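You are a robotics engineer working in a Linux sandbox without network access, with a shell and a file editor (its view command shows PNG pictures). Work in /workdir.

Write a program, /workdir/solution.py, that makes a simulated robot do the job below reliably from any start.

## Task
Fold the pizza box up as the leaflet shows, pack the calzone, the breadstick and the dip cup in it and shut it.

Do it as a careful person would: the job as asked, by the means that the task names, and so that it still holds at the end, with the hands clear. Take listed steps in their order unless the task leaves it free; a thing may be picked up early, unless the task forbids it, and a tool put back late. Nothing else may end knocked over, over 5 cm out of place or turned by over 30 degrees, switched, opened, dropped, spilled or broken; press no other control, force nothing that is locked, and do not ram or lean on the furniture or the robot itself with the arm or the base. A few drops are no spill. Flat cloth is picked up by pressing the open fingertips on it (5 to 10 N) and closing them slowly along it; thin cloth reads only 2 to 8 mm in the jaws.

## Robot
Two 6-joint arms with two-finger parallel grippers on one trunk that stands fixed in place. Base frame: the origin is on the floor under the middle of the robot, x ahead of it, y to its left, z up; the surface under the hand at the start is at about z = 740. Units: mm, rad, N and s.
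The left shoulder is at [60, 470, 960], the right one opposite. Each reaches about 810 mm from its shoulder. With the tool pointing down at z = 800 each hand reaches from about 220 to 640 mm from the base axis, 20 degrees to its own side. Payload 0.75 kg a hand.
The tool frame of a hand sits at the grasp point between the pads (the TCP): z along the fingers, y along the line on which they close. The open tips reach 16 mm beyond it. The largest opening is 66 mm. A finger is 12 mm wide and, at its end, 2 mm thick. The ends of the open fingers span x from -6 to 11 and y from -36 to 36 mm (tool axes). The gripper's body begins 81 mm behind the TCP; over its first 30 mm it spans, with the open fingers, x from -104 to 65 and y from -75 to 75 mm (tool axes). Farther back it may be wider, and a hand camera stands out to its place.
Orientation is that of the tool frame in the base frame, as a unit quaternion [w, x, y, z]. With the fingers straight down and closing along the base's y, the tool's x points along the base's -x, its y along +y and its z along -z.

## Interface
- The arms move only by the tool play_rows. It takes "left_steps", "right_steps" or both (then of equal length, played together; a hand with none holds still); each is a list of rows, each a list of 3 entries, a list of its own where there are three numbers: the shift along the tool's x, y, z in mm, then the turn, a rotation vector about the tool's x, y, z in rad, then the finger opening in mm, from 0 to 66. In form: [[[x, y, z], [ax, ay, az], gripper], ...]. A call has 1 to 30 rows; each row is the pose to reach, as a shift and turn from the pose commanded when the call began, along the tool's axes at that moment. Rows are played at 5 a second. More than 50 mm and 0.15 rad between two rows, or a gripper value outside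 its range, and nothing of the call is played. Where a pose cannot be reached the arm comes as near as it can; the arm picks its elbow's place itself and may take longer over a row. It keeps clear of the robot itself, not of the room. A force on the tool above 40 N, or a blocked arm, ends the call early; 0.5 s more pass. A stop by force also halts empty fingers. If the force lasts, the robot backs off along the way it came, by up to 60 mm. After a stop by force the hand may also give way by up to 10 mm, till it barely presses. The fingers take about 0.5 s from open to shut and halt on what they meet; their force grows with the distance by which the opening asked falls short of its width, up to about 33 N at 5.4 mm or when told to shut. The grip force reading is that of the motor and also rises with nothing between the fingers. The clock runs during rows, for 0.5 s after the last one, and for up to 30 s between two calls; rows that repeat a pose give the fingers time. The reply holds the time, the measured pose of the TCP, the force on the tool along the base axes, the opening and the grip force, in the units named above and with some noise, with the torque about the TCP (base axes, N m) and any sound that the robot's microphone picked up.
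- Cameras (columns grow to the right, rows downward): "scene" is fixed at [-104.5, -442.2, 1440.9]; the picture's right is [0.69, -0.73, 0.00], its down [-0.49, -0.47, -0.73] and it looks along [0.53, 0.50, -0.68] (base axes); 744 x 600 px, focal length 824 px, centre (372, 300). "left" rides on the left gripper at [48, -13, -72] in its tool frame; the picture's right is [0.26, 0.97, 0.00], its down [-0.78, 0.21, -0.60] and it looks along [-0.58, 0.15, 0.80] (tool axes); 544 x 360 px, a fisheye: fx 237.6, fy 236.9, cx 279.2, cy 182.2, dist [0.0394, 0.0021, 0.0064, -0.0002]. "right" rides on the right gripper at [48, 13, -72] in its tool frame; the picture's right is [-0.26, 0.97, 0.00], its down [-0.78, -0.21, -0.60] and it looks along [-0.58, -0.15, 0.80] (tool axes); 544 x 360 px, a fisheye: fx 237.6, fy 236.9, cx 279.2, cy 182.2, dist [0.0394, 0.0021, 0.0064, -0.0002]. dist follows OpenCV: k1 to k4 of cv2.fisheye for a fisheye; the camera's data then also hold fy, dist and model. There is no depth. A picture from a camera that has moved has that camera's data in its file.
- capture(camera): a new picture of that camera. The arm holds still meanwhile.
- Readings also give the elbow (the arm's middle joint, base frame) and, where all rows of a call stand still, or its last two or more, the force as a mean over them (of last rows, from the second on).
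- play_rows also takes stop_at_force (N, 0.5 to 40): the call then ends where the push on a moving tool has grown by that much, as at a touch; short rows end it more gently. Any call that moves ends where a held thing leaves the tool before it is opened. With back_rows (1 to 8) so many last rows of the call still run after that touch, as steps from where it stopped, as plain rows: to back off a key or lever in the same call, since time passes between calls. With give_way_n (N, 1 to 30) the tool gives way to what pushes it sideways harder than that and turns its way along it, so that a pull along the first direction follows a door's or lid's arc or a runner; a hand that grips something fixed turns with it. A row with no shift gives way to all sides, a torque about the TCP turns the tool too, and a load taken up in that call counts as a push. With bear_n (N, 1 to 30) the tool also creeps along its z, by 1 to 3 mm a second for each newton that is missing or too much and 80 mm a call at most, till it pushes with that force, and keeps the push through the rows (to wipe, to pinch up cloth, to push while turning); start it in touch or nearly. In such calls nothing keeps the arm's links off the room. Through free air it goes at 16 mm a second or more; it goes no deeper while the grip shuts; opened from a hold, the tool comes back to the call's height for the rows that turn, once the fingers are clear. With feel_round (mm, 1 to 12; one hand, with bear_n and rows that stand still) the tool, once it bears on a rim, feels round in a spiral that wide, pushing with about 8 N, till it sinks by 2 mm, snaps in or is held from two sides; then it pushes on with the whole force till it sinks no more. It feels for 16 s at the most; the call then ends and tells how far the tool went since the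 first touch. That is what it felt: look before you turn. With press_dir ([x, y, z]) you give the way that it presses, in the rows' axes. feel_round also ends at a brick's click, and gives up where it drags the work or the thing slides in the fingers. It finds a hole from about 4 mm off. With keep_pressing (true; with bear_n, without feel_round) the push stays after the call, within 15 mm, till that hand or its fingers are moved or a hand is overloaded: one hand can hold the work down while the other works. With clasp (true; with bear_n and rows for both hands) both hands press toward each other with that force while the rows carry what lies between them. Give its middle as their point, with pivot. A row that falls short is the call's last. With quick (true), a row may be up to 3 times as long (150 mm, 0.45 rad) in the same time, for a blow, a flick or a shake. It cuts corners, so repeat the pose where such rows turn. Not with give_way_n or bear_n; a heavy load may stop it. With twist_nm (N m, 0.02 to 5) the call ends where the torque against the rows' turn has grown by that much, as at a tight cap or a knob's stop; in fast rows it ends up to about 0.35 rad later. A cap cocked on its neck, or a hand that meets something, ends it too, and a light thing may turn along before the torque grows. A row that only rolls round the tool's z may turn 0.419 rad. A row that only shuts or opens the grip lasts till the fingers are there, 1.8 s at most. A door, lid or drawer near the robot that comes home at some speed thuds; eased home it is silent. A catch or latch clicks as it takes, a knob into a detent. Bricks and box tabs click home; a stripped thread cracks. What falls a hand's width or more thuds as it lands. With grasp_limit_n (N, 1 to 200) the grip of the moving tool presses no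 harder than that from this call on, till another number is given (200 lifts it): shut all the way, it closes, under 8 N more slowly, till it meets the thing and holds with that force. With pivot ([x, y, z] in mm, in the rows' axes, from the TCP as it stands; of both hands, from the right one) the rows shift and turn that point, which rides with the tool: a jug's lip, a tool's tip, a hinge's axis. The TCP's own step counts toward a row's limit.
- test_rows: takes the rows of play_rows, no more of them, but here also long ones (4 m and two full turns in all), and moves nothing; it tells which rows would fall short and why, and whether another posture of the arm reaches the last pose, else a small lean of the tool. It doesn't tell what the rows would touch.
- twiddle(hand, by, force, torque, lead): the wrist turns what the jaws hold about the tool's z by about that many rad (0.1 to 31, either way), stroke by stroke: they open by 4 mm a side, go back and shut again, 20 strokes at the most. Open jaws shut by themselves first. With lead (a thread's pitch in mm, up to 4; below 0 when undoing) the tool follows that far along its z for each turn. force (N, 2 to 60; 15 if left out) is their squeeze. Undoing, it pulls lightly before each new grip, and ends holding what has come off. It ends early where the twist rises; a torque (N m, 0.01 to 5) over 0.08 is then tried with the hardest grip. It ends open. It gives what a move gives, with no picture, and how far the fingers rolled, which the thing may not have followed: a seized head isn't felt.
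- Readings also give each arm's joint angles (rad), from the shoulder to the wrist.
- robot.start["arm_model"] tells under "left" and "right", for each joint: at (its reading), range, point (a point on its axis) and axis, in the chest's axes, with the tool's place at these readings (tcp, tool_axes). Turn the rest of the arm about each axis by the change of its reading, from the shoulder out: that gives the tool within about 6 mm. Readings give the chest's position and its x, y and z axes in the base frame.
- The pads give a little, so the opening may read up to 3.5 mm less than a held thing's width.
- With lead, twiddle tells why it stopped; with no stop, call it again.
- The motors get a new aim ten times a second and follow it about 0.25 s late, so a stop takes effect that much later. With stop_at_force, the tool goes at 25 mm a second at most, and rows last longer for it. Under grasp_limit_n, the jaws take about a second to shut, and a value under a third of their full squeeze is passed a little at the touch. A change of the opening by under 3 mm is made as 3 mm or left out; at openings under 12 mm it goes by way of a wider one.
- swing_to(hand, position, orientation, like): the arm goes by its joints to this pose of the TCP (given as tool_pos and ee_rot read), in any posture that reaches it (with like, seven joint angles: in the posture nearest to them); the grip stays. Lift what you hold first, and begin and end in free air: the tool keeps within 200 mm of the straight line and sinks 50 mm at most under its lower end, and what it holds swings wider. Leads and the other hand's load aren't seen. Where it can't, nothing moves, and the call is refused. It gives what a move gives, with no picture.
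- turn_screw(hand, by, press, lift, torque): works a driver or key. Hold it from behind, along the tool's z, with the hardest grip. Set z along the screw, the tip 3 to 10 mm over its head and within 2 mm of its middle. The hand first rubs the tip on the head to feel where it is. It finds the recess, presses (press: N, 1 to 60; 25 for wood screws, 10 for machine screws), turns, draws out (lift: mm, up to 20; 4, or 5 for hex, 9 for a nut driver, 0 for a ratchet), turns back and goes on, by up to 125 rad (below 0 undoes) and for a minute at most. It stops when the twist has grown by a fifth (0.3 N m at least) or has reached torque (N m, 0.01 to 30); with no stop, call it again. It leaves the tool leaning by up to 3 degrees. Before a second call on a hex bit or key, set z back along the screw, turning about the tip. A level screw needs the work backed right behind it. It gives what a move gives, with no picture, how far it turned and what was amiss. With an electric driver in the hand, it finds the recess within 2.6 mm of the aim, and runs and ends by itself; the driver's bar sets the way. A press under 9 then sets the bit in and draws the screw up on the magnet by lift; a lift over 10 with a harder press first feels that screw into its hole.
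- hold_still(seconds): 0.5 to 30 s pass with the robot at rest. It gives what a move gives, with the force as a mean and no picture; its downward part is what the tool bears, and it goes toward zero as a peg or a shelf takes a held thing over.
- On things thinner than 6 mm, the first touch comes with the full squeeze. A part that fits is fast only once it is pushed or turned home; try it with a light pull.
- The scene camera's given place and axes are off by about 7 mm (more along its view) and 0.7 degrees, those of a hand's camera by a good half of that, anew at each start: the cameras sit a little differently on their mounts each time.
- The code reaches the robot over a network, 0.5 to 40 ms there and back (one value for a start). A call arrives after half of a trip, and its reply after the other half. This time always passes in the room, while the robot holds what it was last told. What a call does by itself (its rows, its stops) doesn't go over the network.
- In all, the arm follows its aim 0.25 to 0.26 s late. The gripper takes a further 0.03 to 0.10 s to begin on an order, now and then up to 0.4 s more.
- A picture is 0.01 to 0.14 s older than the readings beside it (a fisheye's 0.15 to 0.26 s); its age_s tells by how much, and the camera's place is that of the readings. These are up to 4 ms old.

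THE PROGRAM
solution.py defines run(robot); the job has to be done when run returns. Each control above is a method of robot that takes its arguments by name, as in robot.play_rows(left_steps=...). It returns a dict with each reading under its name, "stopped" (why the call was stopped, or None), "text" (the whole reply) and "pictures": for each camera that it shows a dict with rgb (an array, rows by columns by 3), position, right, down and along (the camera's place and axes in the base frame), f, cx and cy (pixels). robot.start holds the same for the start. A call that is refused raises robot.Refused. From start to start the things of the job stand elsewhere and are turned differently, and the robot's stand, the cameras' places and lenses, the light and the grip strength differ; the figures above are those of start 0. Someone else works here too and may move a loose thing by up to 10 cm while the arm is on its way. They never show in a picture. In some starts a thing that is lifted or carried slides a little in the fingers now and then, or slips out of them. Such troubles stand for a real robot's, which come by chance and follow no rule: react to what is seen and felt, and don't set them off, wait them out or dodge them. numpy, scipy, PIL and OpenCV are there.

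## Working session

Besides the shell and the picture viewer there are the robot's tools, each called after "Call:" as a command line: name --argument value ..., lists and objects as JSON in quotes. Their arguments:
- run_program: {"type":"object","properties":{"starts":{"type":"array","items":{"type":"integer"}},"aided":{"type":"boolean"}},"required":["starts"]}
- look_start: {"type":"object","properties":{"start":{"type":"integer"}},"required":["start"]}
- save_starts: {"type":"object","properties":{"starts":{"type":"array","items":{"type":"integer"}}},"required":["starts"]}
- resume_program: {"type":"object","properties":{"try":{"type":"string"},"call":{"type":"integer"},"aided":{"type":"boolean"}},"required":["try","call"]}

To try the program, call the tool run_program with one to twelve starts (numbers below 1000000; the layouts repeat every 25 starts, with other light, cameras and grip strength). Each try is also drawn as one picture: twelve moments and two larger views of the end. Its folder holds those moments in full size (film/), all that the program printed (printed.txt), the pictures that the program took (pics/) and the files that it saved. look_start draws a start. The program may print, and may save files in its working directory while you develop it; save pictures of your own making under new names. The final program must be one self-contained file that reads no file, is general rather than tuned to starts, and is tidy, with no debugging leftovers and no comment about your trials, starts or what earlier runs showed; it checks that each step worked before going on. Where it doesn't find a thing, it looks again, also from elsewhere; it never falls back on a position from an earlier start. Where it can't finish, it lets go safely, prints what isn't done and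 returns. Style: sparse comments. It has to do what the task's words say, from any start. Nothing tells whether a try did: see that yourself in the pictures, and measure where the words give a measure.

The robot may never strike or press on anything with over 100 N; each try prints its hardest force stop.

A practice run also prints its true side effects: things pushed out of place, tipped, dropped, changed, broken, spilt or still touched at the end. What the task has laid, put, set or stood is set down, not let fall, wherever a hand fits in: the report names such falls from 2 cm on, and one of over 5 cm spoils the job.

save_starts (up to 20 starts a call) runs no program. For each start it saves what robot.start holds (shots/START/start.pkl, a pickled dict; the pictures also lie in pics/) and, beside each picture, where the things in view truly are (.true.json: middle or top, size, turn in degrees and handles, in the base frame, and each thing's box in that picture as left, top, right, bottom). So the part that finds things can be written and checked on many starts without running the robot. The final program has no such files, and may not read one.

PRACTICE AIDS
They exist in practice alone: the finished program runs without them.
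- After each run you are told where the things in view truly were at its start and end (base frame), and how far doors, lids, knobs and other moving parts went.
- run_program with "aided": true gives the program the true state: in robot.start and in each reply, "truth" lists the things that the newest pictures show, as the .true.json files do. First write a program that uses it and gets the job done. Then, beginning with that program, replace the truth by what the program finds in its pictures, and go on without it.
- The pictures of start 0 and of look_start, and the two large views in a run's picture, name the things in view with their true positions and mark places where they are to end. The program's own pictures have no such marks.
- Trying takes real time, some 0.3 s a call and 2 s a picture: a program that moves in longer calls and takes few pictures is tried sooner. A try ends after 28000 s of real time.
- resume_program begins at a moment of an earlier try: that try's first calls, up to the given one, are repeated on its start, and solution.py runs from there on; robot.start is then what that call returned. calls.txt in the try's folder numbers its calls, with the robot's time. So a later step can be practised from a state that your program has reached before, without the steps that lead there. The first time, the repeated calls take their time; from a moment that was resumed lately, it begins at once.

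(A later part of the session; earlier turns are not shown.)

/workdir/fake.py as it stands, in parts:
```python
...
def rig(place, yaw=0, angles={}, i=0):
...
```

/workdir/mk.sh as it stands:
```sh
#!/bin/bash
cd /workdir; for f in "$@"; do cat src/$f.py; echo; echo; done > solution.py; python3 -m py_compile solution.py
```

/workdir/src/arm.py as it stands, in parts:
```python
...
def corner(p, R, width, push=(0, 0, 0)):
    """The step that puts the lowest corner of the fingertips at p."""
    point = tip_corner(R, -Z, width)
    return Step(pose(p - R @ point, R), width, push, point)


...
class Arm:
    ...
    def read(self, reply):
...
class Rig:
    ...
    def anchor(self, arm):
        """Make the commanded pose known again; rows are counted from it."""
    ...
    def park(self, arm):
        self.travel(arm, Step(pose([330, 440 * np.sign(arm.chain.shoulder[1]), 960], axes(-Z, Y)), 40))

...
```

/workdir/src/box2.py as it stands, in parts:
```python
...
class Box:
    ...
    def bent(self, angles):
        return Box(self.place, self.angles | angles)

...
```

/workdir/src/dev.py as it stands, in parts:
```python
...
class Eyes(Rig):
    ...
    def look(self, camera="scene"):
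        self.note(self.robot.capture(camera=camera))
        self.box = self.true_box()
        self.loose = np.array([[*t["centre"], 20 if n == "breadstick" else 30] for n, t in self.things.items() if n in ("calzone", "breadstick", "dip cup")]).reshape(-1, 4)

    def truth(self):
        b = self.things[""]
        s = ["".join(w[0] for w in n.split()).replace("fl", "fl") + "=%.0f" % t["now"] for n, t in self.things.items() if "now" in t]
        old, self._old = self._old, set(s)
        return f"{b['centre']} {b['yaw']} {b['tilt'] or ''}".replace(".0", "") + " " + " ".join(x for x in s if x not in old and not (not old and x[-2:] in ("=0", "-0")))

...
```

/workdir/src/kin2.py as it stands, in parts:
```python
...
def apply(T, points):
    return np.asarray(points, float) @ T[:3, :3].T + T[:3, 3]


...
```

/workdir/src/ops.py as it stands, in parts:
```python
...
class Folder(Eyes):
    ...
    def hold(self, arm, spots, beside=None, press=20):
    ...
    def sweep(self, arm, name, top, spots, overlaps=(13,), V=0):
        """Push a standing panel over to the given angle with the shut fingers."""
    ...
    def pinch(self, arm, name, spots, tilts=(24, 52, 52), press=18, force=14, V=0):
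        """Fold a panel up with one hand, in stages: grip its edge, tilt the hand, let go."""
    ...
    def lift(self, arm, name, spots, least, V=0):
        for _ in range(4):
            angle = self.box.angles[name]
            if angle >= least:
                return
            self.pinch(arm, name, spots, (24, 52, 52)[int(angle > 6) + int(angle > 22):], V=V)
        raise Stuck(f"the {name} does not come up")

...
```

```bash
cd /workdir && cat src/box2.py src/dev.py src/ops.py src/e26.py
```

```text
TABLE = 740.0
CARD = 3.0


def mirrored(half):
    return half + [(-x, y) for x, y in half[::-1]]


def blank():
    """Each panel's parent, outward direction, crease distance and outline on the flat blank."""
    panels = {
        "base": (None, (0, 0), 0, mirrored([(86.5, -91.5), (86.5, 91.5)])),
        "front": ("base", (0, -1), 91.5, mirrored([(86.5, -142.6), (86.5, -91.5)])),
        "top": ("front", (0, -1), 142.6, mirrored([(83.8, -149.4), (83.8, -142.6)])),
        "inner": ("top", (0, -1), 149.4, mirrored([(80.8, -198.7), (83.8, -149.4)])),
        "back": ("base", (0, 1), 91.5, mirrored([(86.5, 91.5), (86.5, 142.8)])),
        "lid": ("back", (0, 1), 142.8, mirrored([(82, 142.8), (82, 316.2)])),
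        "flap": ("lid", (0, 1), 316.2, mirrored([(77.4, 316.2), (65.5, 358.4)])),
    }
    for s, n in ((-1, "near "), (1, "far ")):
        for name, parent, out, crease, outline in (
            ("side", "base", (s, 0), 86.5, [(86.5, -88.2), (137.6, -88.2), (137.6, 88.2), (86.5, 88.2)]),
            ("front ear", n + "side", (0, -1), 88.2,
             [(88.5, -148), (125.7, -148), (135.7, -128.2), (135.7, -88.2), (88.5, -88.2)]),
            ("back ear", n + "side", (0, 1), 88.2,
             [(88.5, 88.2), (135.7, 88.2), (135.7, 126.8), (125.7, 146.6), (88.5, 146.6)]),
            ("wing", "lid", (s, 0), 82,
             [(82, 147), (94.6, 152.6), (105.9, 163.4), (115.7, 178.2), (125.1, 196.6), (125.1, 292.3), (82, 309.4)]),
        ):
            panels[n + name] = (parent, out, crease, [(s * x, y) for x, y in outline[::s]])
    return {name: Panel(*p) for name, p in panels.items()}


class Panel:
    def __init__(self, parent, out, crease, outline):
        self.parent = parent
        self.out = np.array([*out, 0.0])
        self.along = np.cross(self.out, Z)
        self.hinge = self.out * crease + Z * CARD / 2
        self.outline = np.array(outline, float)
        self.span = (self.outline @ self.out[:2]).max() - crease
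        self.length = np.ptp(self.outline @ self.along[:2])
        edge = np.roll(self.outline, -1, 0) - self.outline
        self.normals = edge[:, ::-1] * [1, -1] / np.linalg.norm(edge, axis=1)[:, None]
        self.reach = np.sum(self.normals * self.outline, 1)
        rim = [a + e * s for a, e in zip(self.outline, edge) for s in np.arange(0, 1, 1 / (np.linalg.norm(e) // 9 + 1))]
        grid = np.mgrid[-140:140:20, -200:360:20].reshape(2, -1).T
        cloud = np.vstack([rim, grid[self.covers(grid, -5)]])
        self.cloud = np.column_stack([cloud, np.full(len(cloud), CARD / 2)])

    def point(self, across, radius, height=0.0):
        """A point of the flat blank: along the crease (as x or y), out from it and above the underside."""
        return np.abs(self.along) * across + self.hinge + self.out * radius + Z * (height - CARD / 2)

    def covers(self, points, margin=0.0):
        return np.all(points[..., :2] @ self.normals.T - self.reach < margin, -1)


PANELS = blank()


class Box:
    def __init__(self, place, angles=None):
        self.place = place
        self.angles = {name: 0.0 for name in PANELS} | (angles or {})
        self.frames, self.cloud = {}, None

    def bent(self, angles):
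        return Box(self.place, self.angles | angles)

    def frame(self, name):
        """From the flat blank to the room, for one panel."""
        panel = PANELS[name]
        if panel.parent is None:
            return self.place
        if name not in self.frames:
            self.frames[name] = self.frame(panel.parent) @ about(panel.hinge, panel.along, rad(self.angles[name]))
        return self.frames[name]

    def raised(self):
        """Points on the panels that stand off the table, and the panel of each."""
        if self.cloud is None:
            points = np.vstack([apply(self.frame(name), panel.cloud) for name, panel in PANELS.items()])
            names = np.concatenate([[name] * len(panel.cloud) for name, panel in PANELS.items()])
            high = points[:, 2] > TABLE + 8
            self.cloud = points[high], names[high]
        return self.cloud


def finger_points(width):
    """Points on the edges of both fingers, in the tool frame."""
    s = np.arange(0, 60, 1.5)
    return np.vstack([np.column_stack([x, side * (width / 2 + y), 16 - s])
                      for x in (-3.5 - 0.28 * s, 8.5 + 0.17 * s) for y in (0.1 * s, 2 + 0.38 * s) for side in (-1, 1)])


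def against(box, name, across, radius, R, width=0, torque=0.0, drop=0.0):
    """The step in which the fingers touch a panel's outer face, with their tips near the given spot."""
    panel, F = PANELS[name], box.frame(name)
    back = -F[:3, 2]
    if back[2] < 0:
        back = unit(back * [1, 1, 0])
    spot = apply(F, panel.point(across, radius))
    spot[2] = max(spot[2] - drop, TABLE + 5)
    T = pose(spot - R @ tip_corner(R, F[:3, 2], width), R)
    points = finger_points(width)
    flat, way = apply(inv(F) @ T, points), F[:3, :3].T @ back
    shift = flat[:, 2] / -way[2]
    flat += shift[:, None] * way
    shift -= 1000 * ~panel.covers(flat, 0.5)
    weight = np.exp((shift - shift.max()) / 0.5)
    weight /= weight.sum()
    T[:3, 3] += back * (shift.max() if shift.max() > -500 else 0)
    lever = max((weight @ flat - panel.hinge) @ panel.out, 20)
    push = F[:3, 2] * [1, 1, 0.55 if F[2, 2] > 0 else 1]
    return Step(T, width, push / (push @ F[:3, 2]) * torque / lever, weight @ points, box)


def beside(step, name, margin):
    """The step drawn back from a panel's outer face, so far that the fingers can rise past it."""
    F = step.box.frame(name)
    back = unit(-F[:3, 2] * [1, 1, 0])
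    panel, fingers = apply(F, PANELS[name].cloud), apply(step.T, finger_points(step.width))
    near = (cdist(panel @ cross(back, Z)[:, None], fingers @ cross(back, Z)[:, None]) < 12) & (panel[:, 2:] > fingers[:, 2] - 4)
    overlap = (panel @ back)[:, None] - fingers @ back
    return step.moved(back * (overlap[near].max(initial=0) + margin))
np.set_printoptions(suppress=True, precision=1, linewidth=200)
TRUE_NAMES = {"front wall": "front", "wall top": "top", "inner wall": "inner", "back wall": "back", "lid flap": "flap"}


class Eyes(Rig):
    def __init__(self, robot):
        self.things, self._old, self.known = {}, set(), {}
        super().__init__(robot)
        self.left.offset = np.array([-1, .6, -.7, 1.8, 3.3, -2.2]) * 0.01
        self.right.offset = np.array([1.3, .3, 0, -2.8, -.4, -.4]) * 0.01
        self.note(robot.start)
        for arm in (self.left, self.right):
            arm.sync(); arm.step.width = arm.width
        self.behind = 590

    def take(self, r):
        super().take(r)
        self.note(r)
        with open("replies.txt", "a") as f:
            f.write(" | ".join(l for l in r["text"].splitlines() if not l.startswith(("chest", "truth", "left_elbow", "right_elbow")))[:1500] + "\n")
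        if r["stopped"]: print("STOP", str(r["stopped"])[11:80])
        odd = {key: v for key, v in r.items() if " " in key and not any(w in key for w in ("joint angles", "chest", "allow a turn", "stops so far", "mean force", "stopped in"))}
        odd.update({key: v for key, v in r.items() if "sound" in key or "hear" in key})
        if odd: print("ODD", str(odd)[:200])

    def note(self, r):
        self.things.update({t["name"].replace("pizza box", "").strip(): t for t in r.get("truth", [])})

    def true_box(self):
        b = self.things[""]
        return Box(pose([b["centre"][0], b["centre"][1], 740], turn(Z * rad(b["yaw"]))),
                   self.known | {TRUE_NAMES.get(n, n).replace("left", "near").replace("right", "far").replace("lid wing", "wing"): t["now"] for n, t in self.things.items() if "now" in t})

    def look(self, camera="scene"):
        self.note(self.robot.capture(camera=camera))
        self.box = self.true_box()
        self.loose = np.array([[*t["centre"], 20 if n == "breadstick" else 30] for n, t in self.things.items() if n in ("calzone", "breadstick", "dip cup")]).reshape(-1, 4)

    def truth(self):
        b = self.things[""]
        s = ["".join(w[0] for w in n.split()).replace("fl", "fl") + "=%.0f" % t["now"] for n, t in self.things.items() if "now" in t]
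        old, self._old = self._old, set(s)
        return f"{b['centre']} {b['yaw']} {b['tilt'] or ''}".replace(".0", "") + " " + " ".join(x for x in s if x not in old and not (not old and x[-2:] in ("=0", "-0")))

    def show(self, h, tag=""):
        s = h.step
        print(tag, h.name[0], "e", (apply(h.at, s.point) - apply(s.T, s.point)).round(), "F", h.force.round(), "w", h.width, round(h.squeeze), self.truth())
FRONT_SPOTS = [(0, (0, -70)), (0.1, (0, -115)), (0.2, (0, -170)), (0.3, (55, -175)), (0.3, (-55, -175))]
BACK_SPOTS = [(0, (0, 20)), (0.3, (0, 40)), (0.6, (0, 60))]


def crease_torque(name, angle):
    splaying_ears = 250 * np.clip((angle - 130) / 12, 0, 1) * name.endswith("side")
    return PANELS[name].length * (1.1 + 0.016 * max(angle, 0)) + splaying_ears


def leans(headings, tilts, rolls=(0, 90, 180, 270)):
    return [(tilt, heading, leaning(heading, tilt, roll))
            for tilt in tilts for heading in headings for roll in (rolls if tilt else rolls[:1])]


class Pinch:
    """Poses in which one finger stands just inside a crease while the other bears on the panel's edge."""

    def __init__(self, box, name, across, lean, side):
        panel = PANELS[name]
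        self.span = panel.span + PANELS["inner"].span * (name == "top")
        self.depth = min(8, 62 - self.span)
        self.wide = min(66, self.span + self.depth + 5)
        self.box, self.name, self.side = box, name, side
        self.out = box.place[:3, :3] @ panel.out
        self.foot = apply(box.place, panel.point(across, -self.depth, 1.5 + 6 * abs(np.sin(rad(lean)))))
        self.upright = turn(self.out * rad(lean)) @ axes(-Z, -side * self.out)

    def step(self, tilt, width, press=0, z=0, order=None, share=0, shove=0):
        R = turn(cross(self.out, Z) * rad(tilt)) @ self.upright
        step = finger(self.foot + Z * z, R, width, self.side, -Z * press - self.out * shove, order)
        step.point = step.point - Y * self.side * width * share
        return step

    def heights(self, arm):
        """Of the inner and the outer fingertip."""
        return apply(arm.at, TIP + np.outer([1, -1], Y * self.side * arm.width / 2))[:, 2]


class Folder(Eyes):
    def yaw(self):
        return deg(np.arctan2(self.box.place[1, 0], self.box.place[0, 0]))

    def plan(self, arm, ways, steps_of, what, touch=(), beside=None):
        way = self.choose(arm, ways, steps_of, touch, beside)
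        if way is None:
            raise Stuck(f"the {arm.name} arm finds no way to {what}")
        return way

    def rise(self, arm, height=70):
        step = arm.step
        self.go(arm, step.moved(), step.moved(Z * height))

    def press_ways(self, arm, spots):
        toward = -90 * arm.chain.sign + self.yaw()
        return [(cost + abs(heading - toward) / 150 + abs(tilt - 44) / 60, (spot, R))
                for cost, spot in spots for tilt, heading, R in leans(toward + np.arange(-45, 46, 15), (20, 32, 44, 50))]

    def hold(self, arm, spots, beside=None, press=20):
        def steps(way):
            step = corner(apply(self.box.place, [*way[0], 2]), way[1], 6)
            return [step.moved(Z * 80), step]

        self.let_go(arm)
        above, step = steps(self.plan(arm, self.press_ways(arm, spots), steps, "hold the box", beside=beside))
        self.travel(arm, above)
        self.go(arm, step.moved(Z * 10))
        self.go(arm, step, step.moved(push=-Z * press), pace=5)
        self.show(arm, "hold")

    def let_go(self, arm):
        if np.any(arm.step.push):
            self.rise(arm, 80)

    def plan_held(self, arm, ways, steps_of, what, touch, spots):
        """Plan a piece of work, and have the other hand hold the box down clear of it."""
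        other = self.other(arm)
        way = self.choose(arm, ways, steps_of, touch) if np.any(other.step.push) else None
        if way is None:
            way = self.plan(arm, ways, steps_of, what, touch, NOTHING)
            self.hold(other, spots, self.swept(arm, steps_of(way)))
        return way

    def sweep(self, arm, name, top, spots, overlaps=(13,), V=0):
        """Push a standing panel over to the given angle with the shut fingers."""
        box, first, panel = self.box, self.box.angles[name], PANELS[name]
        last = max(first, 0.55 * (top - 16)) - 5
        upright = name.endswith("ear")

        def at(way, angle, load=0):
            across, overlap, R = way
            drop = 0 if upright else overlap * (1 - np.sin(rad(min(angle, 90))))
            radius = panel.span - (overlap if upright else np.interp(angle, [100, 140], [overlap, 7]))
            return against(box.bent({name: angle}), name, across, radius, R, 0, load * crease_torque(name, angle), drop)

        def steps(way):
            start, end = beside(at(way, first), name, 10), beside(at(way, last), name, 10)
            middle = [at(way, a) for a in np.linspace(first, top, 4)[1:]]
            return [start.moved(Z * 65), start, *middle, end, end.moved(Z * 65)]

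        ways = [(cost + tilt / 120 + abs(overlap - overlaps[0]) / 60, (across, overlap, R)) for cost, across in spots for overlap in overlaps
                for tilt, _, R in leans(self.yaw() + np.arange(0, 360, 30), (0, 15, 28, 40), (0, 90, 180, 270))]
        way = self.plan(arm, ways, steps, f"fold the {name}", [name])
        above, start, *_, end, away = steps(way)
        self.travel(arm, above)
        stiff = name.endswith("side") and top > 140
        angles = np.linspace(first, 142 if stiff else top, int((top - first) / 20) + 2)
        path = [start, at(way, first)] + [at(way, a, min(1, 0.4 + (a - first) / 40)) for a in angles]
        if V:
            for p in path:
                self.go(arm, p, pace=10); self.show(arm, "sw")
        else:
            self.play({arm: arm.line(path, 10) + path[-1:] * 2})
        self.show(arm, f"{name} {way[:2]} {way[2][:, 2].round(2)}")
        load = 1
        for _ in range(8 * stiff):
            reach = apply(inv(box.place) @ arm.at, arm.step.point) - panel.hinge
            angle = deg(np.arctan2(reach[2], reach @ panel.out)) + 2
            self.show(arm, f"{angle:.0f} {load:.1f}")
            if angle > top:
                break
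            load += np.clip((30 - np.linalg.norm(arm.force)) / 40, -0.3, 0.3)
            self.play({arm: [at(way, angle + 2, load)] * 5})
        self.go(arm, *[at(way, a, load=0.3) for a in np.linspace(top, last, 5)[1:-1]], end, away, pace=20)
        self.look(arm.name)
        self.show(arm, "end")

    def turn_ear(self, arm, name, top=168, V=0):
        """Take an ear by its upper edge and turn it in, well past square."""
        box, wall = self.box, PANELS[name].parent
        first, upright = box.angles[name], box.angles[wall]
        across = 125 * PANELS[wall].out[0]

        def at(way, angle, side=min(upright, 80), width=0, lead=0):
            sign, lean = way
            bent = box.bent({name: angle, wall: side})
            spot = apply(bent.frame(name), PANELS[name].point(across, 36, CARD / 2))
            normal = bent.bent({name: angle + lead}).frame(name)[:3, 2]
            away = unit((spot - arm.chain.shoulder) * [1, 1, 0])
            step = finger(spot, axes(away * np.tan(rad(lean)) - Z, sign * normal), width)
            step.box = bent
            return step

        def steps(way):
            start, end = at(way, first, upright, 24), at(way, 86, 88, 16)
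            return [start.moved(Z * 45), start, *[at(way, a) for a in np.linspace(first, top, 6)[1:]], end, end.moved(Z * 45)]

        ways = [(lean / 20, (sign, lean)) for sign in (1, -1) for lean in (0, 4, 8)]
        way = self.plan_held(arm, ways, steps, f"turn the {name} in", [name, wall], FRONT_SPOTS)
        above, start, *_, end, away = steps(way)
        self.travel(arm, above)
        self.go(arm, start, pace=15)
        self.grip(arm, 0, 2, grasp_limit_n=22)
        self.show(arm, "grip")
        path = [at(way, a, lead=np.interp(a - first, [0, 30], [0, 8])) for a in np.linspace(first, top, 12)]
        path += [at(way, a, s) for a, s in ((140, 80), (112, 83), (86, 88))]
        for part in ([[p] for p in path] if V else [path]):
            self.go(arm, *part, angle=0.14); self.show(arm, "ear")
        self.play({arm: [end] * 2 + arm.line([end, away])})
        self.look(arm.name); self.show(arm, f"{name} {way}")

    def level(self, arm, pinch, wide):
        """Set both fingertips down and return the tilt at which both bear."""
        at = pinch.step
        self.go(arm, at(2, wide, z=15), at(2, wide, z=5))
        self.go(arm, at(2, wide), at(2, wide, 12), pace=10)
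        pinch.foot[2] = pinch.heights(arm)[0]
        self.go(arm, at(-7, wide, 12, z=3, share=1), angle=0.04)
        low = deg((pinch.heights(arm)[1] - pinch.foot[2]) / wide) + 0.2
        self.go(arm, at(low, wide, 14, share=0.4), angle=0.03)
        return low

    def pinch(self, arm, name, spots, tilts=(24, 52, 52), press=18, force=14, V=0):
        """Fold a panel up with one hand, in stages: grip its edge, tilt the hand, let go."""
        show = self.show if V else lambda *a: None

        def steps(way):
            pinch = Pinch(self.box, name, *way)
            at, wide = pinch.step, pinch.wide
            return [at(0, wide, z=70), at(0, wide), at(max(tilts) / 2, wide), at(max(tilts), wide - 17)]

        ways = [(cost + abs(lean) / 25, (across, lean, side)) for cost, across in spots for lean in (0, -7, 7, -14, 14) for side in (1, -1)]
        way = self.plan(arm, ways, steps, f"lift the {name}", [name])
        pinch = Pinch(self.box, name, *way)
        at, wide = pinch.step, pinch.wide
        self.travel(arm, at(0, wide, z=70))
        low = self.level(arm, pinch, wide)
        rest = self.box.angles[name]
        for tilt in tilts:
            guess = pinch.depth + pinch.span * np.cos(rad(rest)) - 1
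            flat = low if rest < 20 else 0
            self.play({arm: [at(flat, guess, press, order=0, share=0.3, shove=5)] * 6}, grasp_limit_n=7); show(arm, 'sq')
            width = arm.width
            path = [at(flat, width, press, order=0, share=0.15, shove=5), at(6, width - 1, press, order=0, shove=5), at(tilt, width - tilt / 8, press, order=0, shove=5)]
            self.play({arm: path[:1] + arm.line(path, angle=0.12)}, grasp_limit_n=force); show(arm, 'tilt')
            self.play({arm: [at(tilt, arm.width + 4, 12)]})
            self.go(arm, at(tilt - 10, wide, 12), at(flat, wide, 12, share=0.2), angle=0.12)
            rest = 0.55 * (rest + tilt - 5)
        self.go(arm, at(0, wide), at(0, wide, z=75))
        self.look(arm.name); self.show(arm, f'{name} {way}')

    def drag(self, goal, spots, press=14):
        """Slide the box to a place with the fingertips of both hands."""
        start, plans = self.box.place, {}
        for arm in (self.left, self.right):
            def steps(way):
                first = corner(apply(start, [*way[0], 2]), way[1], 6)
                last = corner(apply(goal, [*way[0], 2]), way[1], 6)
                first.box, last.box = self.box, Box(goal, self.box.angles)
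                return [first.moved(Z * 70), first, last, last.moved(Z * 70)]

            above, first, last, _ = steps(self.plan(arm, self.press_ways(arm, spots[arm.name]), steps, "slide the box"))
            self.travel(arm, above)
            plans[arm] = first, last
        self.play({arm: arm.line([first.moved(Z * 8)]) for arm, (first, _) in plans.items()})
        self.play({arm: arm.line([first, first.moved(push=-Z * press)], 4) for arm, (first, _) in plans.items()})
        n = int(max(gap(first.T, last.T)[0] for first, last in plans.values()) / 8) + 2
        paths = {}
        for arm, (first, last) in plans.items():
            spot = apply(inv(start) @ first.T, first.point)
            points = [apply(blend(start, goal, s), spot) for s in np.linspace(0, 1, n)]
            push = press * (0.5 * unit(points[-1] - points[0] + 1e-6) - Z)
            paths[arm] = [first.moved(p - points[0], push=push) for p in points]
        self.play(paths)
        self.show(self.left, "drag"); self.show(self.right, "drag")
        self.play({arm: arm.line([arm.step.moved(), arm.step.moved(Z * 70)]) for arm in plans})
        self.look("left")

    def front_axes(self, tilt, lean, side):
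        return self.box.place[:3, :3] @ turn(X * rad(tilt)) @ turn(-Y * rad(lean)) @ axes(-Z, side * Y)

    def take_wall(self, arm, name, spots, beside=None):
        """Grip a side wall from above."""
        box, panel = self.box, PANELS[name]

        def steps(way):
            across, lean, sign = way
            spot = apply(box.frame(name), panel.point(across, 26, CARD / 2))
            step = finger(spot, box.place[:3, :3] @ turn(X * rad(lean)) @ axes(-Z, sign * X), 24)
            return [step.moved(Z * 60), step]

        toward = -np.sign(arm.chain.shoulder[1])
        ways = [(cost + lean / 100, (across, toward * lean, sign)) for cost, across in spots for lean in (0, 15, 30, 42) for sign in (1, -1)]
        self.let_go(arm)
        above, step = steps(self.plan(arm, ways, steps, f"grip the {name}", [name], beside))
        self.travel(arm, above)
        self.go(arm, step, pace=15)
        self.grip(arm, 0, 2, grasp_limit_n=25)
        self.show(arm, "took")

    def swept(self, arm, steps):
        balls = [arm.balls(arm.chain.solve(step.T), step.width) for step in steps]
        return [np.concatenate(part) for part in zip(*balls)]

    def raise_front(self, arm, V=0):
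        """While the other hand lifts the box a little, get under the front panels and push them upright."""
        box, other = self.box, self.other(arm)

        def under(way, reach, height):
            across, lean, side = way
            return corner(apply(box.place, [across, -198.7 + reach, height]), self.front_axes(44, lean, side), 0)

        def at(way, angle, clear=0, load=0):
            across, lean, side = way
            bent = box.bent({"front": angle, "top": 6 * load, "inner": 6 * load})
            step = against(bent, "inner", across, 30, self.front_axes(45 - angle / 6, lean, side))
            return step.moved(-clear * box.place[:3, 1], push=bent.frame("inner")[:3, 2] * load * 1.5)

        def steps(way):
            start, end = under(way, -20, 4), at(way, 45, 15)
            return [start.moved(Z * 60), start, at(way, 45), at(way, 89, load=1), end, end.moved(Z * 50)]

        ways = [(abs(lean) / 60 + abs(across + 20) / 100, (across, lean, side)) for across in (-20, 0) for lean in (0, 10, 20) for side in (1, -1)]
        way = self.plan(arm, ways, steps, "raise the front wall", ["inner", "top", "front"], NOTHING)
        above, start, _, _, end, away = steps(way)
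        self.let_go(arm)
        self.take_wall(other, "near side", [(0, -10), (0.2, 10)], self.swept(arm, steps(way)))
        self.travel(arm, above)
        self.go(arm, start, pace=15)
        held = other.step
        self.go(other, held.moved(Z * 30), pace=10); self.show(other, "lifted")
        self.look("right")
        self.go(arm, under(way, 10, 4), pace=8); self.show(arm, "under")
        self.play({other: other.line([held, held.moved(push=-Z * 12)], 8), arm: arm.line([at(way, 20)], 8)}); self.show(arm, "down")
        path = [at(way, a, load=2 if a < 40 else 1) for a in np.linspace(30, 89, 5)]
        for part in ([[p] for p in path] if V else [path]):
            self.go(arm, *part, pace=12); self.show(arm, "raise")
        self.go(arm, at(way, 70, load=0.4), at(way, 55), end, away, pace=20)
        self.play({other: [held, held.moved(width=24), held.moved(width=24)] + other.line([held.moved(Z * 60, 24)])[1:]})
        self.look(arm.name); self.show(arm, f"front {way}")

    def roll(self, arm, V=0):
        """Roll the inner wall over with one finger while the other backs the front wall, then squeeze it home."""
        box = self.box
        first = box.angles["front"]

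        def at(way, front, top, inner, tilt, width, radius, force=0, clear=0):
            across, lean, side = way
            bent = box.bent({"front": front, "top": top, "inner": inner})
            F = bent.frame("inner")
            spot = apply(F, PANELS["inner"].point(across, radius, -1 - clear))
            step = finger(spot, self.front_axes(tilt, lean, side), width, side, F[:3, 2] * force)
            step.box = bent
            return step

        def path(way):
            return [at(way, first, 10, 2, 25, 62, 36, clear=18), at(way, 70, 12, 2, 25, 62, 36, 1, 2), at(way, 84, 25, 6, 24, 62, 36, 2, 1),
                    at(way, 85, 50, 9, 20, 62, 36, 2.5), at(way, 85, 75, 10, 16, 62, 36, 3), at(way, 85, 88, 18, 12, 62, 36, 6),
                    at(way, 86, 90, 30, 8, 58, 38, 4), at(way, 87, 92, 48, 4, 40, 40), at(way, 89, 92, 88, 0, 12, 42)]

        def steps(way):
            keys = path(way)
            last = keys[-1].moved(box.place[:3, 1] * 6, 30)
            return [keys[0].moved(Z * 50), keys[0], keys[3], keys[5], keys[7], keys[8], last, last.moved(Z * 70)]

        ways = [(abs(lean) / 60 + abs(across) / 100, (across, lean, side)) for across in (0, -15) for lean in (0, 8, 16, 24, 30) for side in (1, -1)]
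        way = self.plan_held(arm, ways, steps, "roll the inner wall over", ["inner", "top", "front", "near front ear", "far front ear"], BACK_SPOTS)
        keys = steps(way)
        self.travel(arm, keys[0])
        *over, middle, home = path(way)
        for part in ([[p] for p in over] if V else [over]):
            self.go(arm, *part, pace=10, grasp_limit_n=200); self.show(arm, "roll")
        self.play({arm: [middle.moved(width=0, push=-Z * 5)] * 4}, grasp_limit_n=9); self.show(arm, "meet")
        low = at(way, 88, 92, 66, -6, 24, 44)
        self.go(arm, low.moved(width=0, push=-Z * 4), pace=5); self.show(arm, "down")
        self.play({arm: [low.moved(width=0)] * 4}, grasp_limit_n=200); self.show(arm, "squeeze")
        for tilt, pull in ((0, 0), (6, 0), (6, 6), (12, 6), (0, 0), (0, -15)):
            self.go(arm, at(way, 89, 90, 88, tilt, 12, 42).moved(width=0, push=Z * pull)); self.show(arm, f"{tilt} {pull}")
        self.play({arm: [arm.step.moved(width=arm.width + 5)]})
        self.go(arm, keys[-2], keys[-1])
        self.look(arm.name); self.show(arm, f"rolled {way}")

    def lift(self, arm, name, spots, least, V=0):
        for _ in range(4):
            angle = self.box.angles[name]
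            if angle >= least:
                return
            self.pinch(arm, name, spots, (24, 52, 52)[int(angle > 6) + int(angle > 22):], V=V)
        raise Stuck(f"the {name} does not come up")

    def walls(self):
        L, R = self.left, self.right
        for name in ("near side", "far side"):
            self.lift(L, name, [(abs(a) / 200, a) for a in (0, 30, 55, -30)], 30, V=1)
        self.hold(R, [(0, (0, -70)), (0.3, (0, -110))])
        for name in ("near side", "far side"):
            self.sweep(L, name, 159, [(abs(a - 10) / 200, a) for a in (10, 40, 65)])

    def ears(self):
        L, R = self.left, self.right
        for name, s in (("near back ear", -1), ("far back ear", 1)):
            self.sweep(L, name, 155, [(0, s * 114)], (17, 25))
        self.rise(R, 30)
        self.hold(R, [(0, (0, -135)), (0.2, (0, -165))])
        for name, s in (("near front ear", -1), ("far front ear", 1)):
            self.sweep(L, name, 155, [(0, s * 114)], (17, 25))
KNOWN = {"near side":90,"far side":90,"near back ear":87,"far back ear":84,"near front ear":90,"far front ear":90, "front": 90, "top": 80, "inner": 100}
def run(robot):
    g = Folder(robot); L, R = g.left, g.right
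    g.known = KNOWN
    g.look(); g.truth()
    g.anchor(R); g.anchor(L); g.rise(L, 80); g.park(L)
    def steps(way):
        step = finger(apply(g.box.place, [0, -88, 56]), g.box.place[:3, :3] @ turn(X * rad(way[0])) @ axes(-Z, way[1] * X), 30)
        return [step.moved(Z * 40), step]
    above, step = steps(g.plan(R, [(t / 50, (t, s)) for t in (0, 8, 16) for s in (1, -1)], steps, "press", ["top", "inner", "front"]))
    g.travel(R, above)
    for f in (0, 8, 16, 24, 30, 0):
        g.go(R, step.moved(push=-Z * f), pace=8); g.show(R, f"press {f}")
    g.go(R, above); g.look("right"); g.show(R)
```

```bash
cd /workdir && cat fake.py tools.py mont.py && ls runs/061_start0 runs/061_start0/film && tail -5 runs/061_start0/calls.txt | cut -c1-200
```

```text
"""Kinematic stand-in for the robot, for checking plans offline."""
import pickle, importlib.util, numpy as np, os
from scipy.spatial.transform import Rotation
def module(path="solution.py"):
    spec = importlib.util.spec_from_file_location("sol", path); m = importlib.util.module_from_spec(spec); spec.loader.exec_module(m); return m
class Fake:
    class Refused(Exception): pass
    def __init__(self, S, i=0):
        self.S = S; self.start = pickle.load(open(f"/workdir/shots/{i}/start.pkl", "rb")); self.start.pop("truth", None)
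        self.state = {k: v for k, v in self.start.items() if k.startswith(("left_", "right_"))}
        self.chain = {h: S.Chain(self.start["arm_model"][h], np.array(self.start["chest position"])) for h in ("left", "right")}
        self.T = {}; self.calls = 0; self.rows = 0
        for h in self.chain:
            w, x, y, z = self.state[h + "_ee_rot"]; self.T[h] = S.pose(self.state[h + "_tool_pos"], Rotation.from_quat([x, y, z, w]).as_matrix())
    def put(self, h, T, width=None):
        self.T[h] = T; q = self.chain[h].solve(T); x, y, z, w = Rotation.from_matrix(T[:3, :3]).as_quat()
        if q is None: print("UNREACHABLE", h, T[:3, 3]); return
        j = np.zeros(7); j[self.chain[h].used] = q
        self.state |= {h + "_tool_pos": T[:3, 3].tolist(), h + "_ee_rot": [w, x, y, z], h + "_joint angles": j.tolist()}
        if width is not None: self.state[h + "_width"] = width
    def reply(self):
        self.calls += 1
        return self.state | {"stopped": None, "text": "", "pictures": {}}
    def play_rows(self, left_steps=None, right_steps=None, **k):
        for h, rows in (("left", left_steps), ("right", right_steps)):
            if rows:
                s, t, w = rows[-1]; self.put(h, self.T[h] @ self.S.pose(s, self.S.turn(t)), w)
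        self.rows += len(left_steps or right_steps)
        return self.reply()
    def swing_to(self, hand, position, orientation, like=None):
        w, x, y, z = orientation; self.put(hand, self.S.pose(position, Rotation.from_quat([x, y, z, w]).as_matrix())); return self.reply()
    def hold_still(self, seconds): return self.reply()
    def capture(self, camera): return {"pictures": {}}
def rig(place, yaw=0, angles={}, i=0):
    S = module(); os.chdir("/tmp")
    g = S.Folder(Fake(S, i)); os.chdir("/workdir")
    g.take = lambda r: S.Rig.take(g, r)
    g.box = S.Box(S.pose([*place, 740], S.turn(S.Z * S.rad(yaw))), angles)
    g.look = lambda *a: None; g.truth = lambda: ""
    g.show = lambda h, tag="": print(tag) if "(" in tag else None
    return S, g
import pickle, json, numpy as np, cv2
def load(i): return pickle.load(open(f'/workdir/shots/{i}/start.pkl','rb'))
def truth(i):
    T={}
    for c in ['scene','left','right']:
        for t in json.load(open(f'/workdir/shots/{i}/pics/000_{c}.true.json'))['things']:
            T.setdefault(t['name'],t)
    return T
import sys
from PIL import Image
def mont(files,out='v/a.png',cols=2,scale=1.5,gain=1.0,gamma=1.0):
    ims=[Image.open(f).convert('RGB') for f in files]
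    w=max(i.width for i in ims); h=max(i.height for i in ims)
    w=int(w*scale);h=int(h*scale)
    rows=(len(ims)+cols-1)//cols
    W=Image.new('RGB',(w*cols,h*rows))
    for j,i in enumerate(ims):
        W.paste(i.resize((int(i.width*scale),int(i.height*scale)),Image.LANCZOS),((j%cols)*w,(j//cols)*h))
    W.point(lambda v:min(255,int(255*(v*gain/255)**gamma))).save(out)
if __name__=='__main__':
    a=sys.argv[1:]; k={}
    fs=[]
    for x in a:
        if '=' in x:
            n,v=x.split('='); k[n]=v if n=='out' else (int(v) if n=='cols' else float(v))
        else: fs.append(x)
    mont(fs,**k)
runs/061_start0:
calls.txt
film
film.png
pics
printed.txt
replies.txt
solution.py

runs/061_start0/film:
00_342s.png
01_342s.png
02_361s.png
03_361s.png
04_361s.png
05_361s.png
06_375s.png
07_375s.png
08_375s.png
09_375s.png
10_394s.png
11_394s.png
206 390.7 s play_rows
207 391.6 s play_rows
208 393.4 s play_rows
209 394.3 s play_rows
210 394.3 s capture
```

View /workdir/start0/pics/000_scene.png

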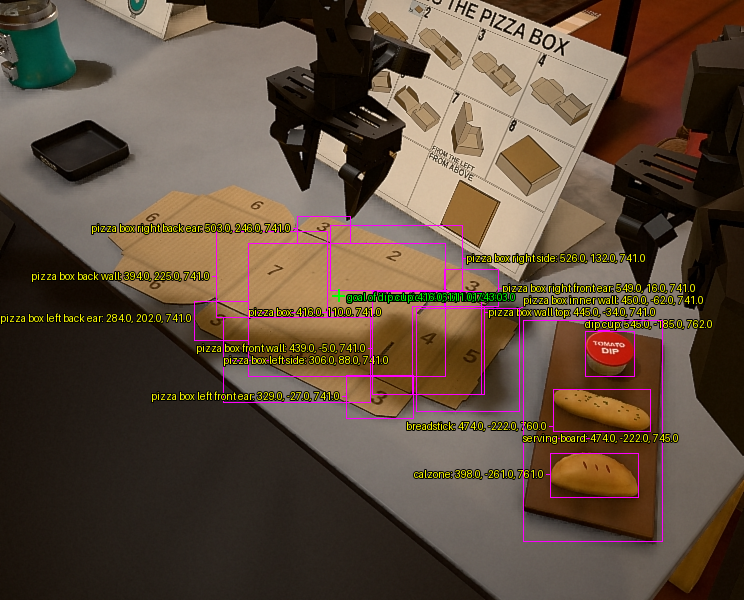

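```bash
cd /workdir && ls runs/061_start0/pics && python3 mont.py runs/061_start0/film/11_394s.png runs/061_start0/pics/$(ls runs/061_start0/pics | grep png | tail -1) cols=2 scale=1.2 gamma=0.8
```

```text
243_right.json
243_right.png
244_scene.json
244_scene.png
257_right.json
257_right.png
```

View /workdir/v/a.png

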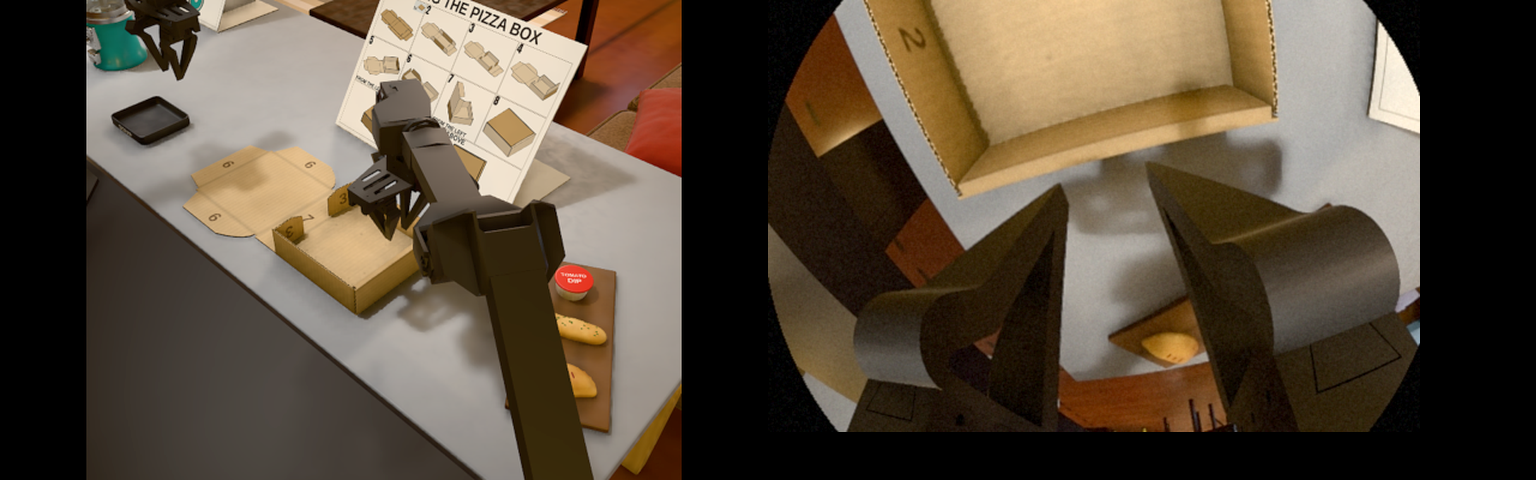

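```bash
cd /workdir && python3 - <<'E'
s=open('src/ops.py').read()
s=s.replace('''    def hold(self, arm, spots, beside=None, press=20):
        def steps(way):
            step = corner(apply(self.box.place, [*way[0], 2]), way[1], 6)
''','''    def hold(self, arm, spots, beside=None, press=20, width=6):
        def steps(way):
            step = corner(apply(self.box.place, [*way[0], 2]), way[1], width)
''')
open('src/ops.py','w').write(s)
E
cat > src/e27.py <<'E'
KNOWN = {"near side":90,"far side":90,"near back ear":87,"far back ear":84,"near front ear":90,"far front ear":90, "front": 90, "top": 90, "inner": 90}
def run(robot):
    g = Folder(robot); L, R = g.left, g.right
    g.known = KNOWN
    g.look(); g.truth()
    g.anchor(R); g.anchor(L); g.park(R)
    g.lift(L, "flap", [(0, 0), (0.2, 25), (0.2, -25)], 30)
    for name in ("near wing", "far wing"):
        g.lift(L, name, [(0, 245), (0.2, 225), (0.2, 265)], 58)
E
./mk.sh kin2 arm box2 dev ops e27 && cat > a_.py <<'E'
from fake import *
K={"near side":90,"far side":90,"near back ear":87,"far back ear":84,"near front ear":90,"far front ear":90, "front": 90, "top": 90, "inner": 90}
S,g=rig((389,102),0,K); L,R=g.left,g.right
g.park(R)
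g.pinch(L,"flap",[(0, 0), (0.2, 25), (0.2, -25)]); g.box=g.box.bent({"flap":45})
for n in ("near wing","far wing"):
    g.pinch(L,n,[(0, 245), (0.2, 225), (0.2, 265)]); g.box=g.box.bent({n:70})
g.hold(R,S.BACK_SPOTS,width=50)
for n in ("near wing","far wing"):
    g.sweep(L,n,176,[(0,235)],(10,)); g.box=g.box.bent({n:90})
E
time python3 a_.py
```

```text
flap (0, 0, -1)
near wing (245, 0, -1)
far wing (245, 7, -1)
near wing (235, 10) [ 0.  0. -1.]
far wing (235, 10) [ 0.  0. -1.]
real	0m0.798s
user	0m0.881s
sys	0m0.052s
```

Call:
resume_program --try "runs/061_start0" --call 210 --aided true

```text
start 0: the program ran to its end; ended at 556 s after 94 calls; force stops 1, the hardest at 49 N; side effects: none; picture: runs/062_start0/film.png
truly, at the start (base frame, mm): pizza box middle [416.0, 110.0, 741.0], turned 11.0 degrees; calzone middle [398.0, -261.0, 761.0], turned -55.0 degrees; pizza box inside top [416.0, 111.0, 743.0], turned 11.0 degrees; breadstick middle [474.0, -222.0, 760.0], turned -68.0 degrees; dip cup middle [545.0, -185.0, 762.0], turned -52.0 degrees; pizza box left side middle [306.0, 88.0, 741.0], turned to 0.0 degrees (shut 90.0, open 0.0); pizza box left front ear middle [329.0, -27.0, 741.0], turned to -0.0 degrees (shut 90.0, open 0.0); pizza box front wall middle [439.0, -5.0, 741.0], turned to -0.0 degrees (shut 90.0, open 0.0); pizza box wall top middle [445.0, -34.0, 741.0], turned to -0.0 degrees (shut 90.0, open 0.0); serving board middle [474.0, -222.0, 745.0], turned -62.0 degrees; pizza box left back ear middle [284.0, 202.0, 741.0], turned to 0.0 degrees (shut 90.0, open 0.0); pizza box inner wall middle [450.0, -62.0, 741.0], turned to 0.0 degrees (shut 90.0, open 0.0); pizza box back wall middle [394.0,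 225.0, 741.0], turned to -0.0 degrees (shut 90.0, open 0.0); pizza box right side middle [526.0, 132.0, 741.0], turned to 0.0 degrees (shut 90.0, open 0.0); pizza box right front ear middle [549.0, 16.0, 741.0], turned to -0.0 degrees (shut 90.0, open 0.0); pizza box right back ear middle [503.0, 246.0, 741.0], turned to 0.0 degrees (shut 90.0, open 0.0)
truly, at the end (base frame, mm): pizza box middle [399.0, 93.0, 742.0], turned -1.0 degrees; calzone middle [398.0, -261.0, 761.0], turned -55.0 degrees; pizza box inside top [399.0, 95.0, 743.0], turned -1.0 degrees; breadstick middle [474.0, -222.0, 760.0], turned -68.0 degrees; dip cup middle [545.0, -185.0, 762.0], turned -52.0 degrees; pizza box right lid wing middle [490.0, 325.0, 760.0], turned to 71.4 degrees (shut 90.0, open 0.0); pizza box lid middle [402.0, 322.0, 741.0], turned to 0.0 degrees (shut 90.0, open 0.0); pizza box lid flap middle [403.0, 425.0, 755.0], turned to 38.7 degrees (shut 90.0, open 0.0); pizza box right back ear middle [458.0, 184.0, 767.0], turned to 83.7 degrees (shut 90.0, open 0.0); pizza box back wall middle [400.0, 211.0, 742.0], turned to -0.0 degrees (shut 90.0, open 0.0); pizza box left lid wing middle [313.0, 327.0, 760.0], turned to 69.1 degrees (shut 90.0, open 0.0); pizza box left back ear middle [342.0, 184.0, 767.0], turned to 86.8 degrees (shut 90.0, open 0.0); leaflet middle [703.0, 181.0, 873.0], turned -93.0 degrees; pizza box right side middle [486.0, 92.0, 767.0], turned to 89.2 degrees (shut 90.0, open 0.0); pizza box left side middle [312.0, 94.0, 767.0], turned to 89.5 degrees (shut 90.0, open 0.0); pizza box right front ear middle [455.0, 4.0, 767.0], turned to 89.6 degrees (shut 90.0, open 0.0)
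truly, parts that move: pizza box left side turns from 90 (shut) to 0 (open) degrees: 0 at the start, 0 to 89.6 on the way, 89.5 at the end; pizza box left front ear turns from 90 (shut) to 0 (open) degrees: -0 at the start, -0 to 89.6 on the way, 89.6 at the end; pizza box front wall turns from 90 (shut) to 0 (open) degrees: -0 at the start, -0 to 89.6 on the way, 89.4 at the end; pizza box wall top turns from 90 (shut) to 0 (open) degrees: -0 at the start, -0 to 90.3 on the way, 90.3 at the end; pizza box left back ear turns from 90 (shut) to 0 (open) degrees: 0 at the start, 0 to 86.8 on the way, 86.8 at the end; pizza box inner wall turns from 90 (shut) to 0 (open) degrees: 0 at the start, 0 to 101.1 on the way, 88.9 at the end; pizza box back wall turns from 90 (shut) to 0 (open) degrees: -0 at the start, -0.3 to -0 on the way, -0 at the end; pizza box right side turns from 90 (shut) to 0 (open) degrees: 0 at the start, 0 to 89.2 on the way, 89.2 at the end
flap (0, 0, -1) l e [-1. -0. -1.] F [-0.  0. -6.] w 54.8 0 [388, 96, 742] -1  lf=39 bw=0 llw=0 l=-0 rlw=0
STOP row 3 (left hand): the force on the tool passed its limit at 49 N (th
near wing (245, 0, -1) l e [ 1. -0.  1.] F [-0.  0. -6.] w 56.4 0 [397, 95, 742] -1  bw=-0 llw=4 l=0
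near wing (245, 0, -1) l e [-0. -1.  0.] F [ 0. -0. -6.] w 56.4 0 [401, 94, 742] -2  llw=69
far wing (245, 7, -1) l e [-0. -0. -1.] F [-0.  0. -6.] w 56.2 0 [399, 94, 742] -1  rlw=39
far wing (245, 7, -1) l e [-0. -1. -2.] F [ 0. -0. -6.] w 55.9 0 [399, 93, 742] -1  rlw=71
```

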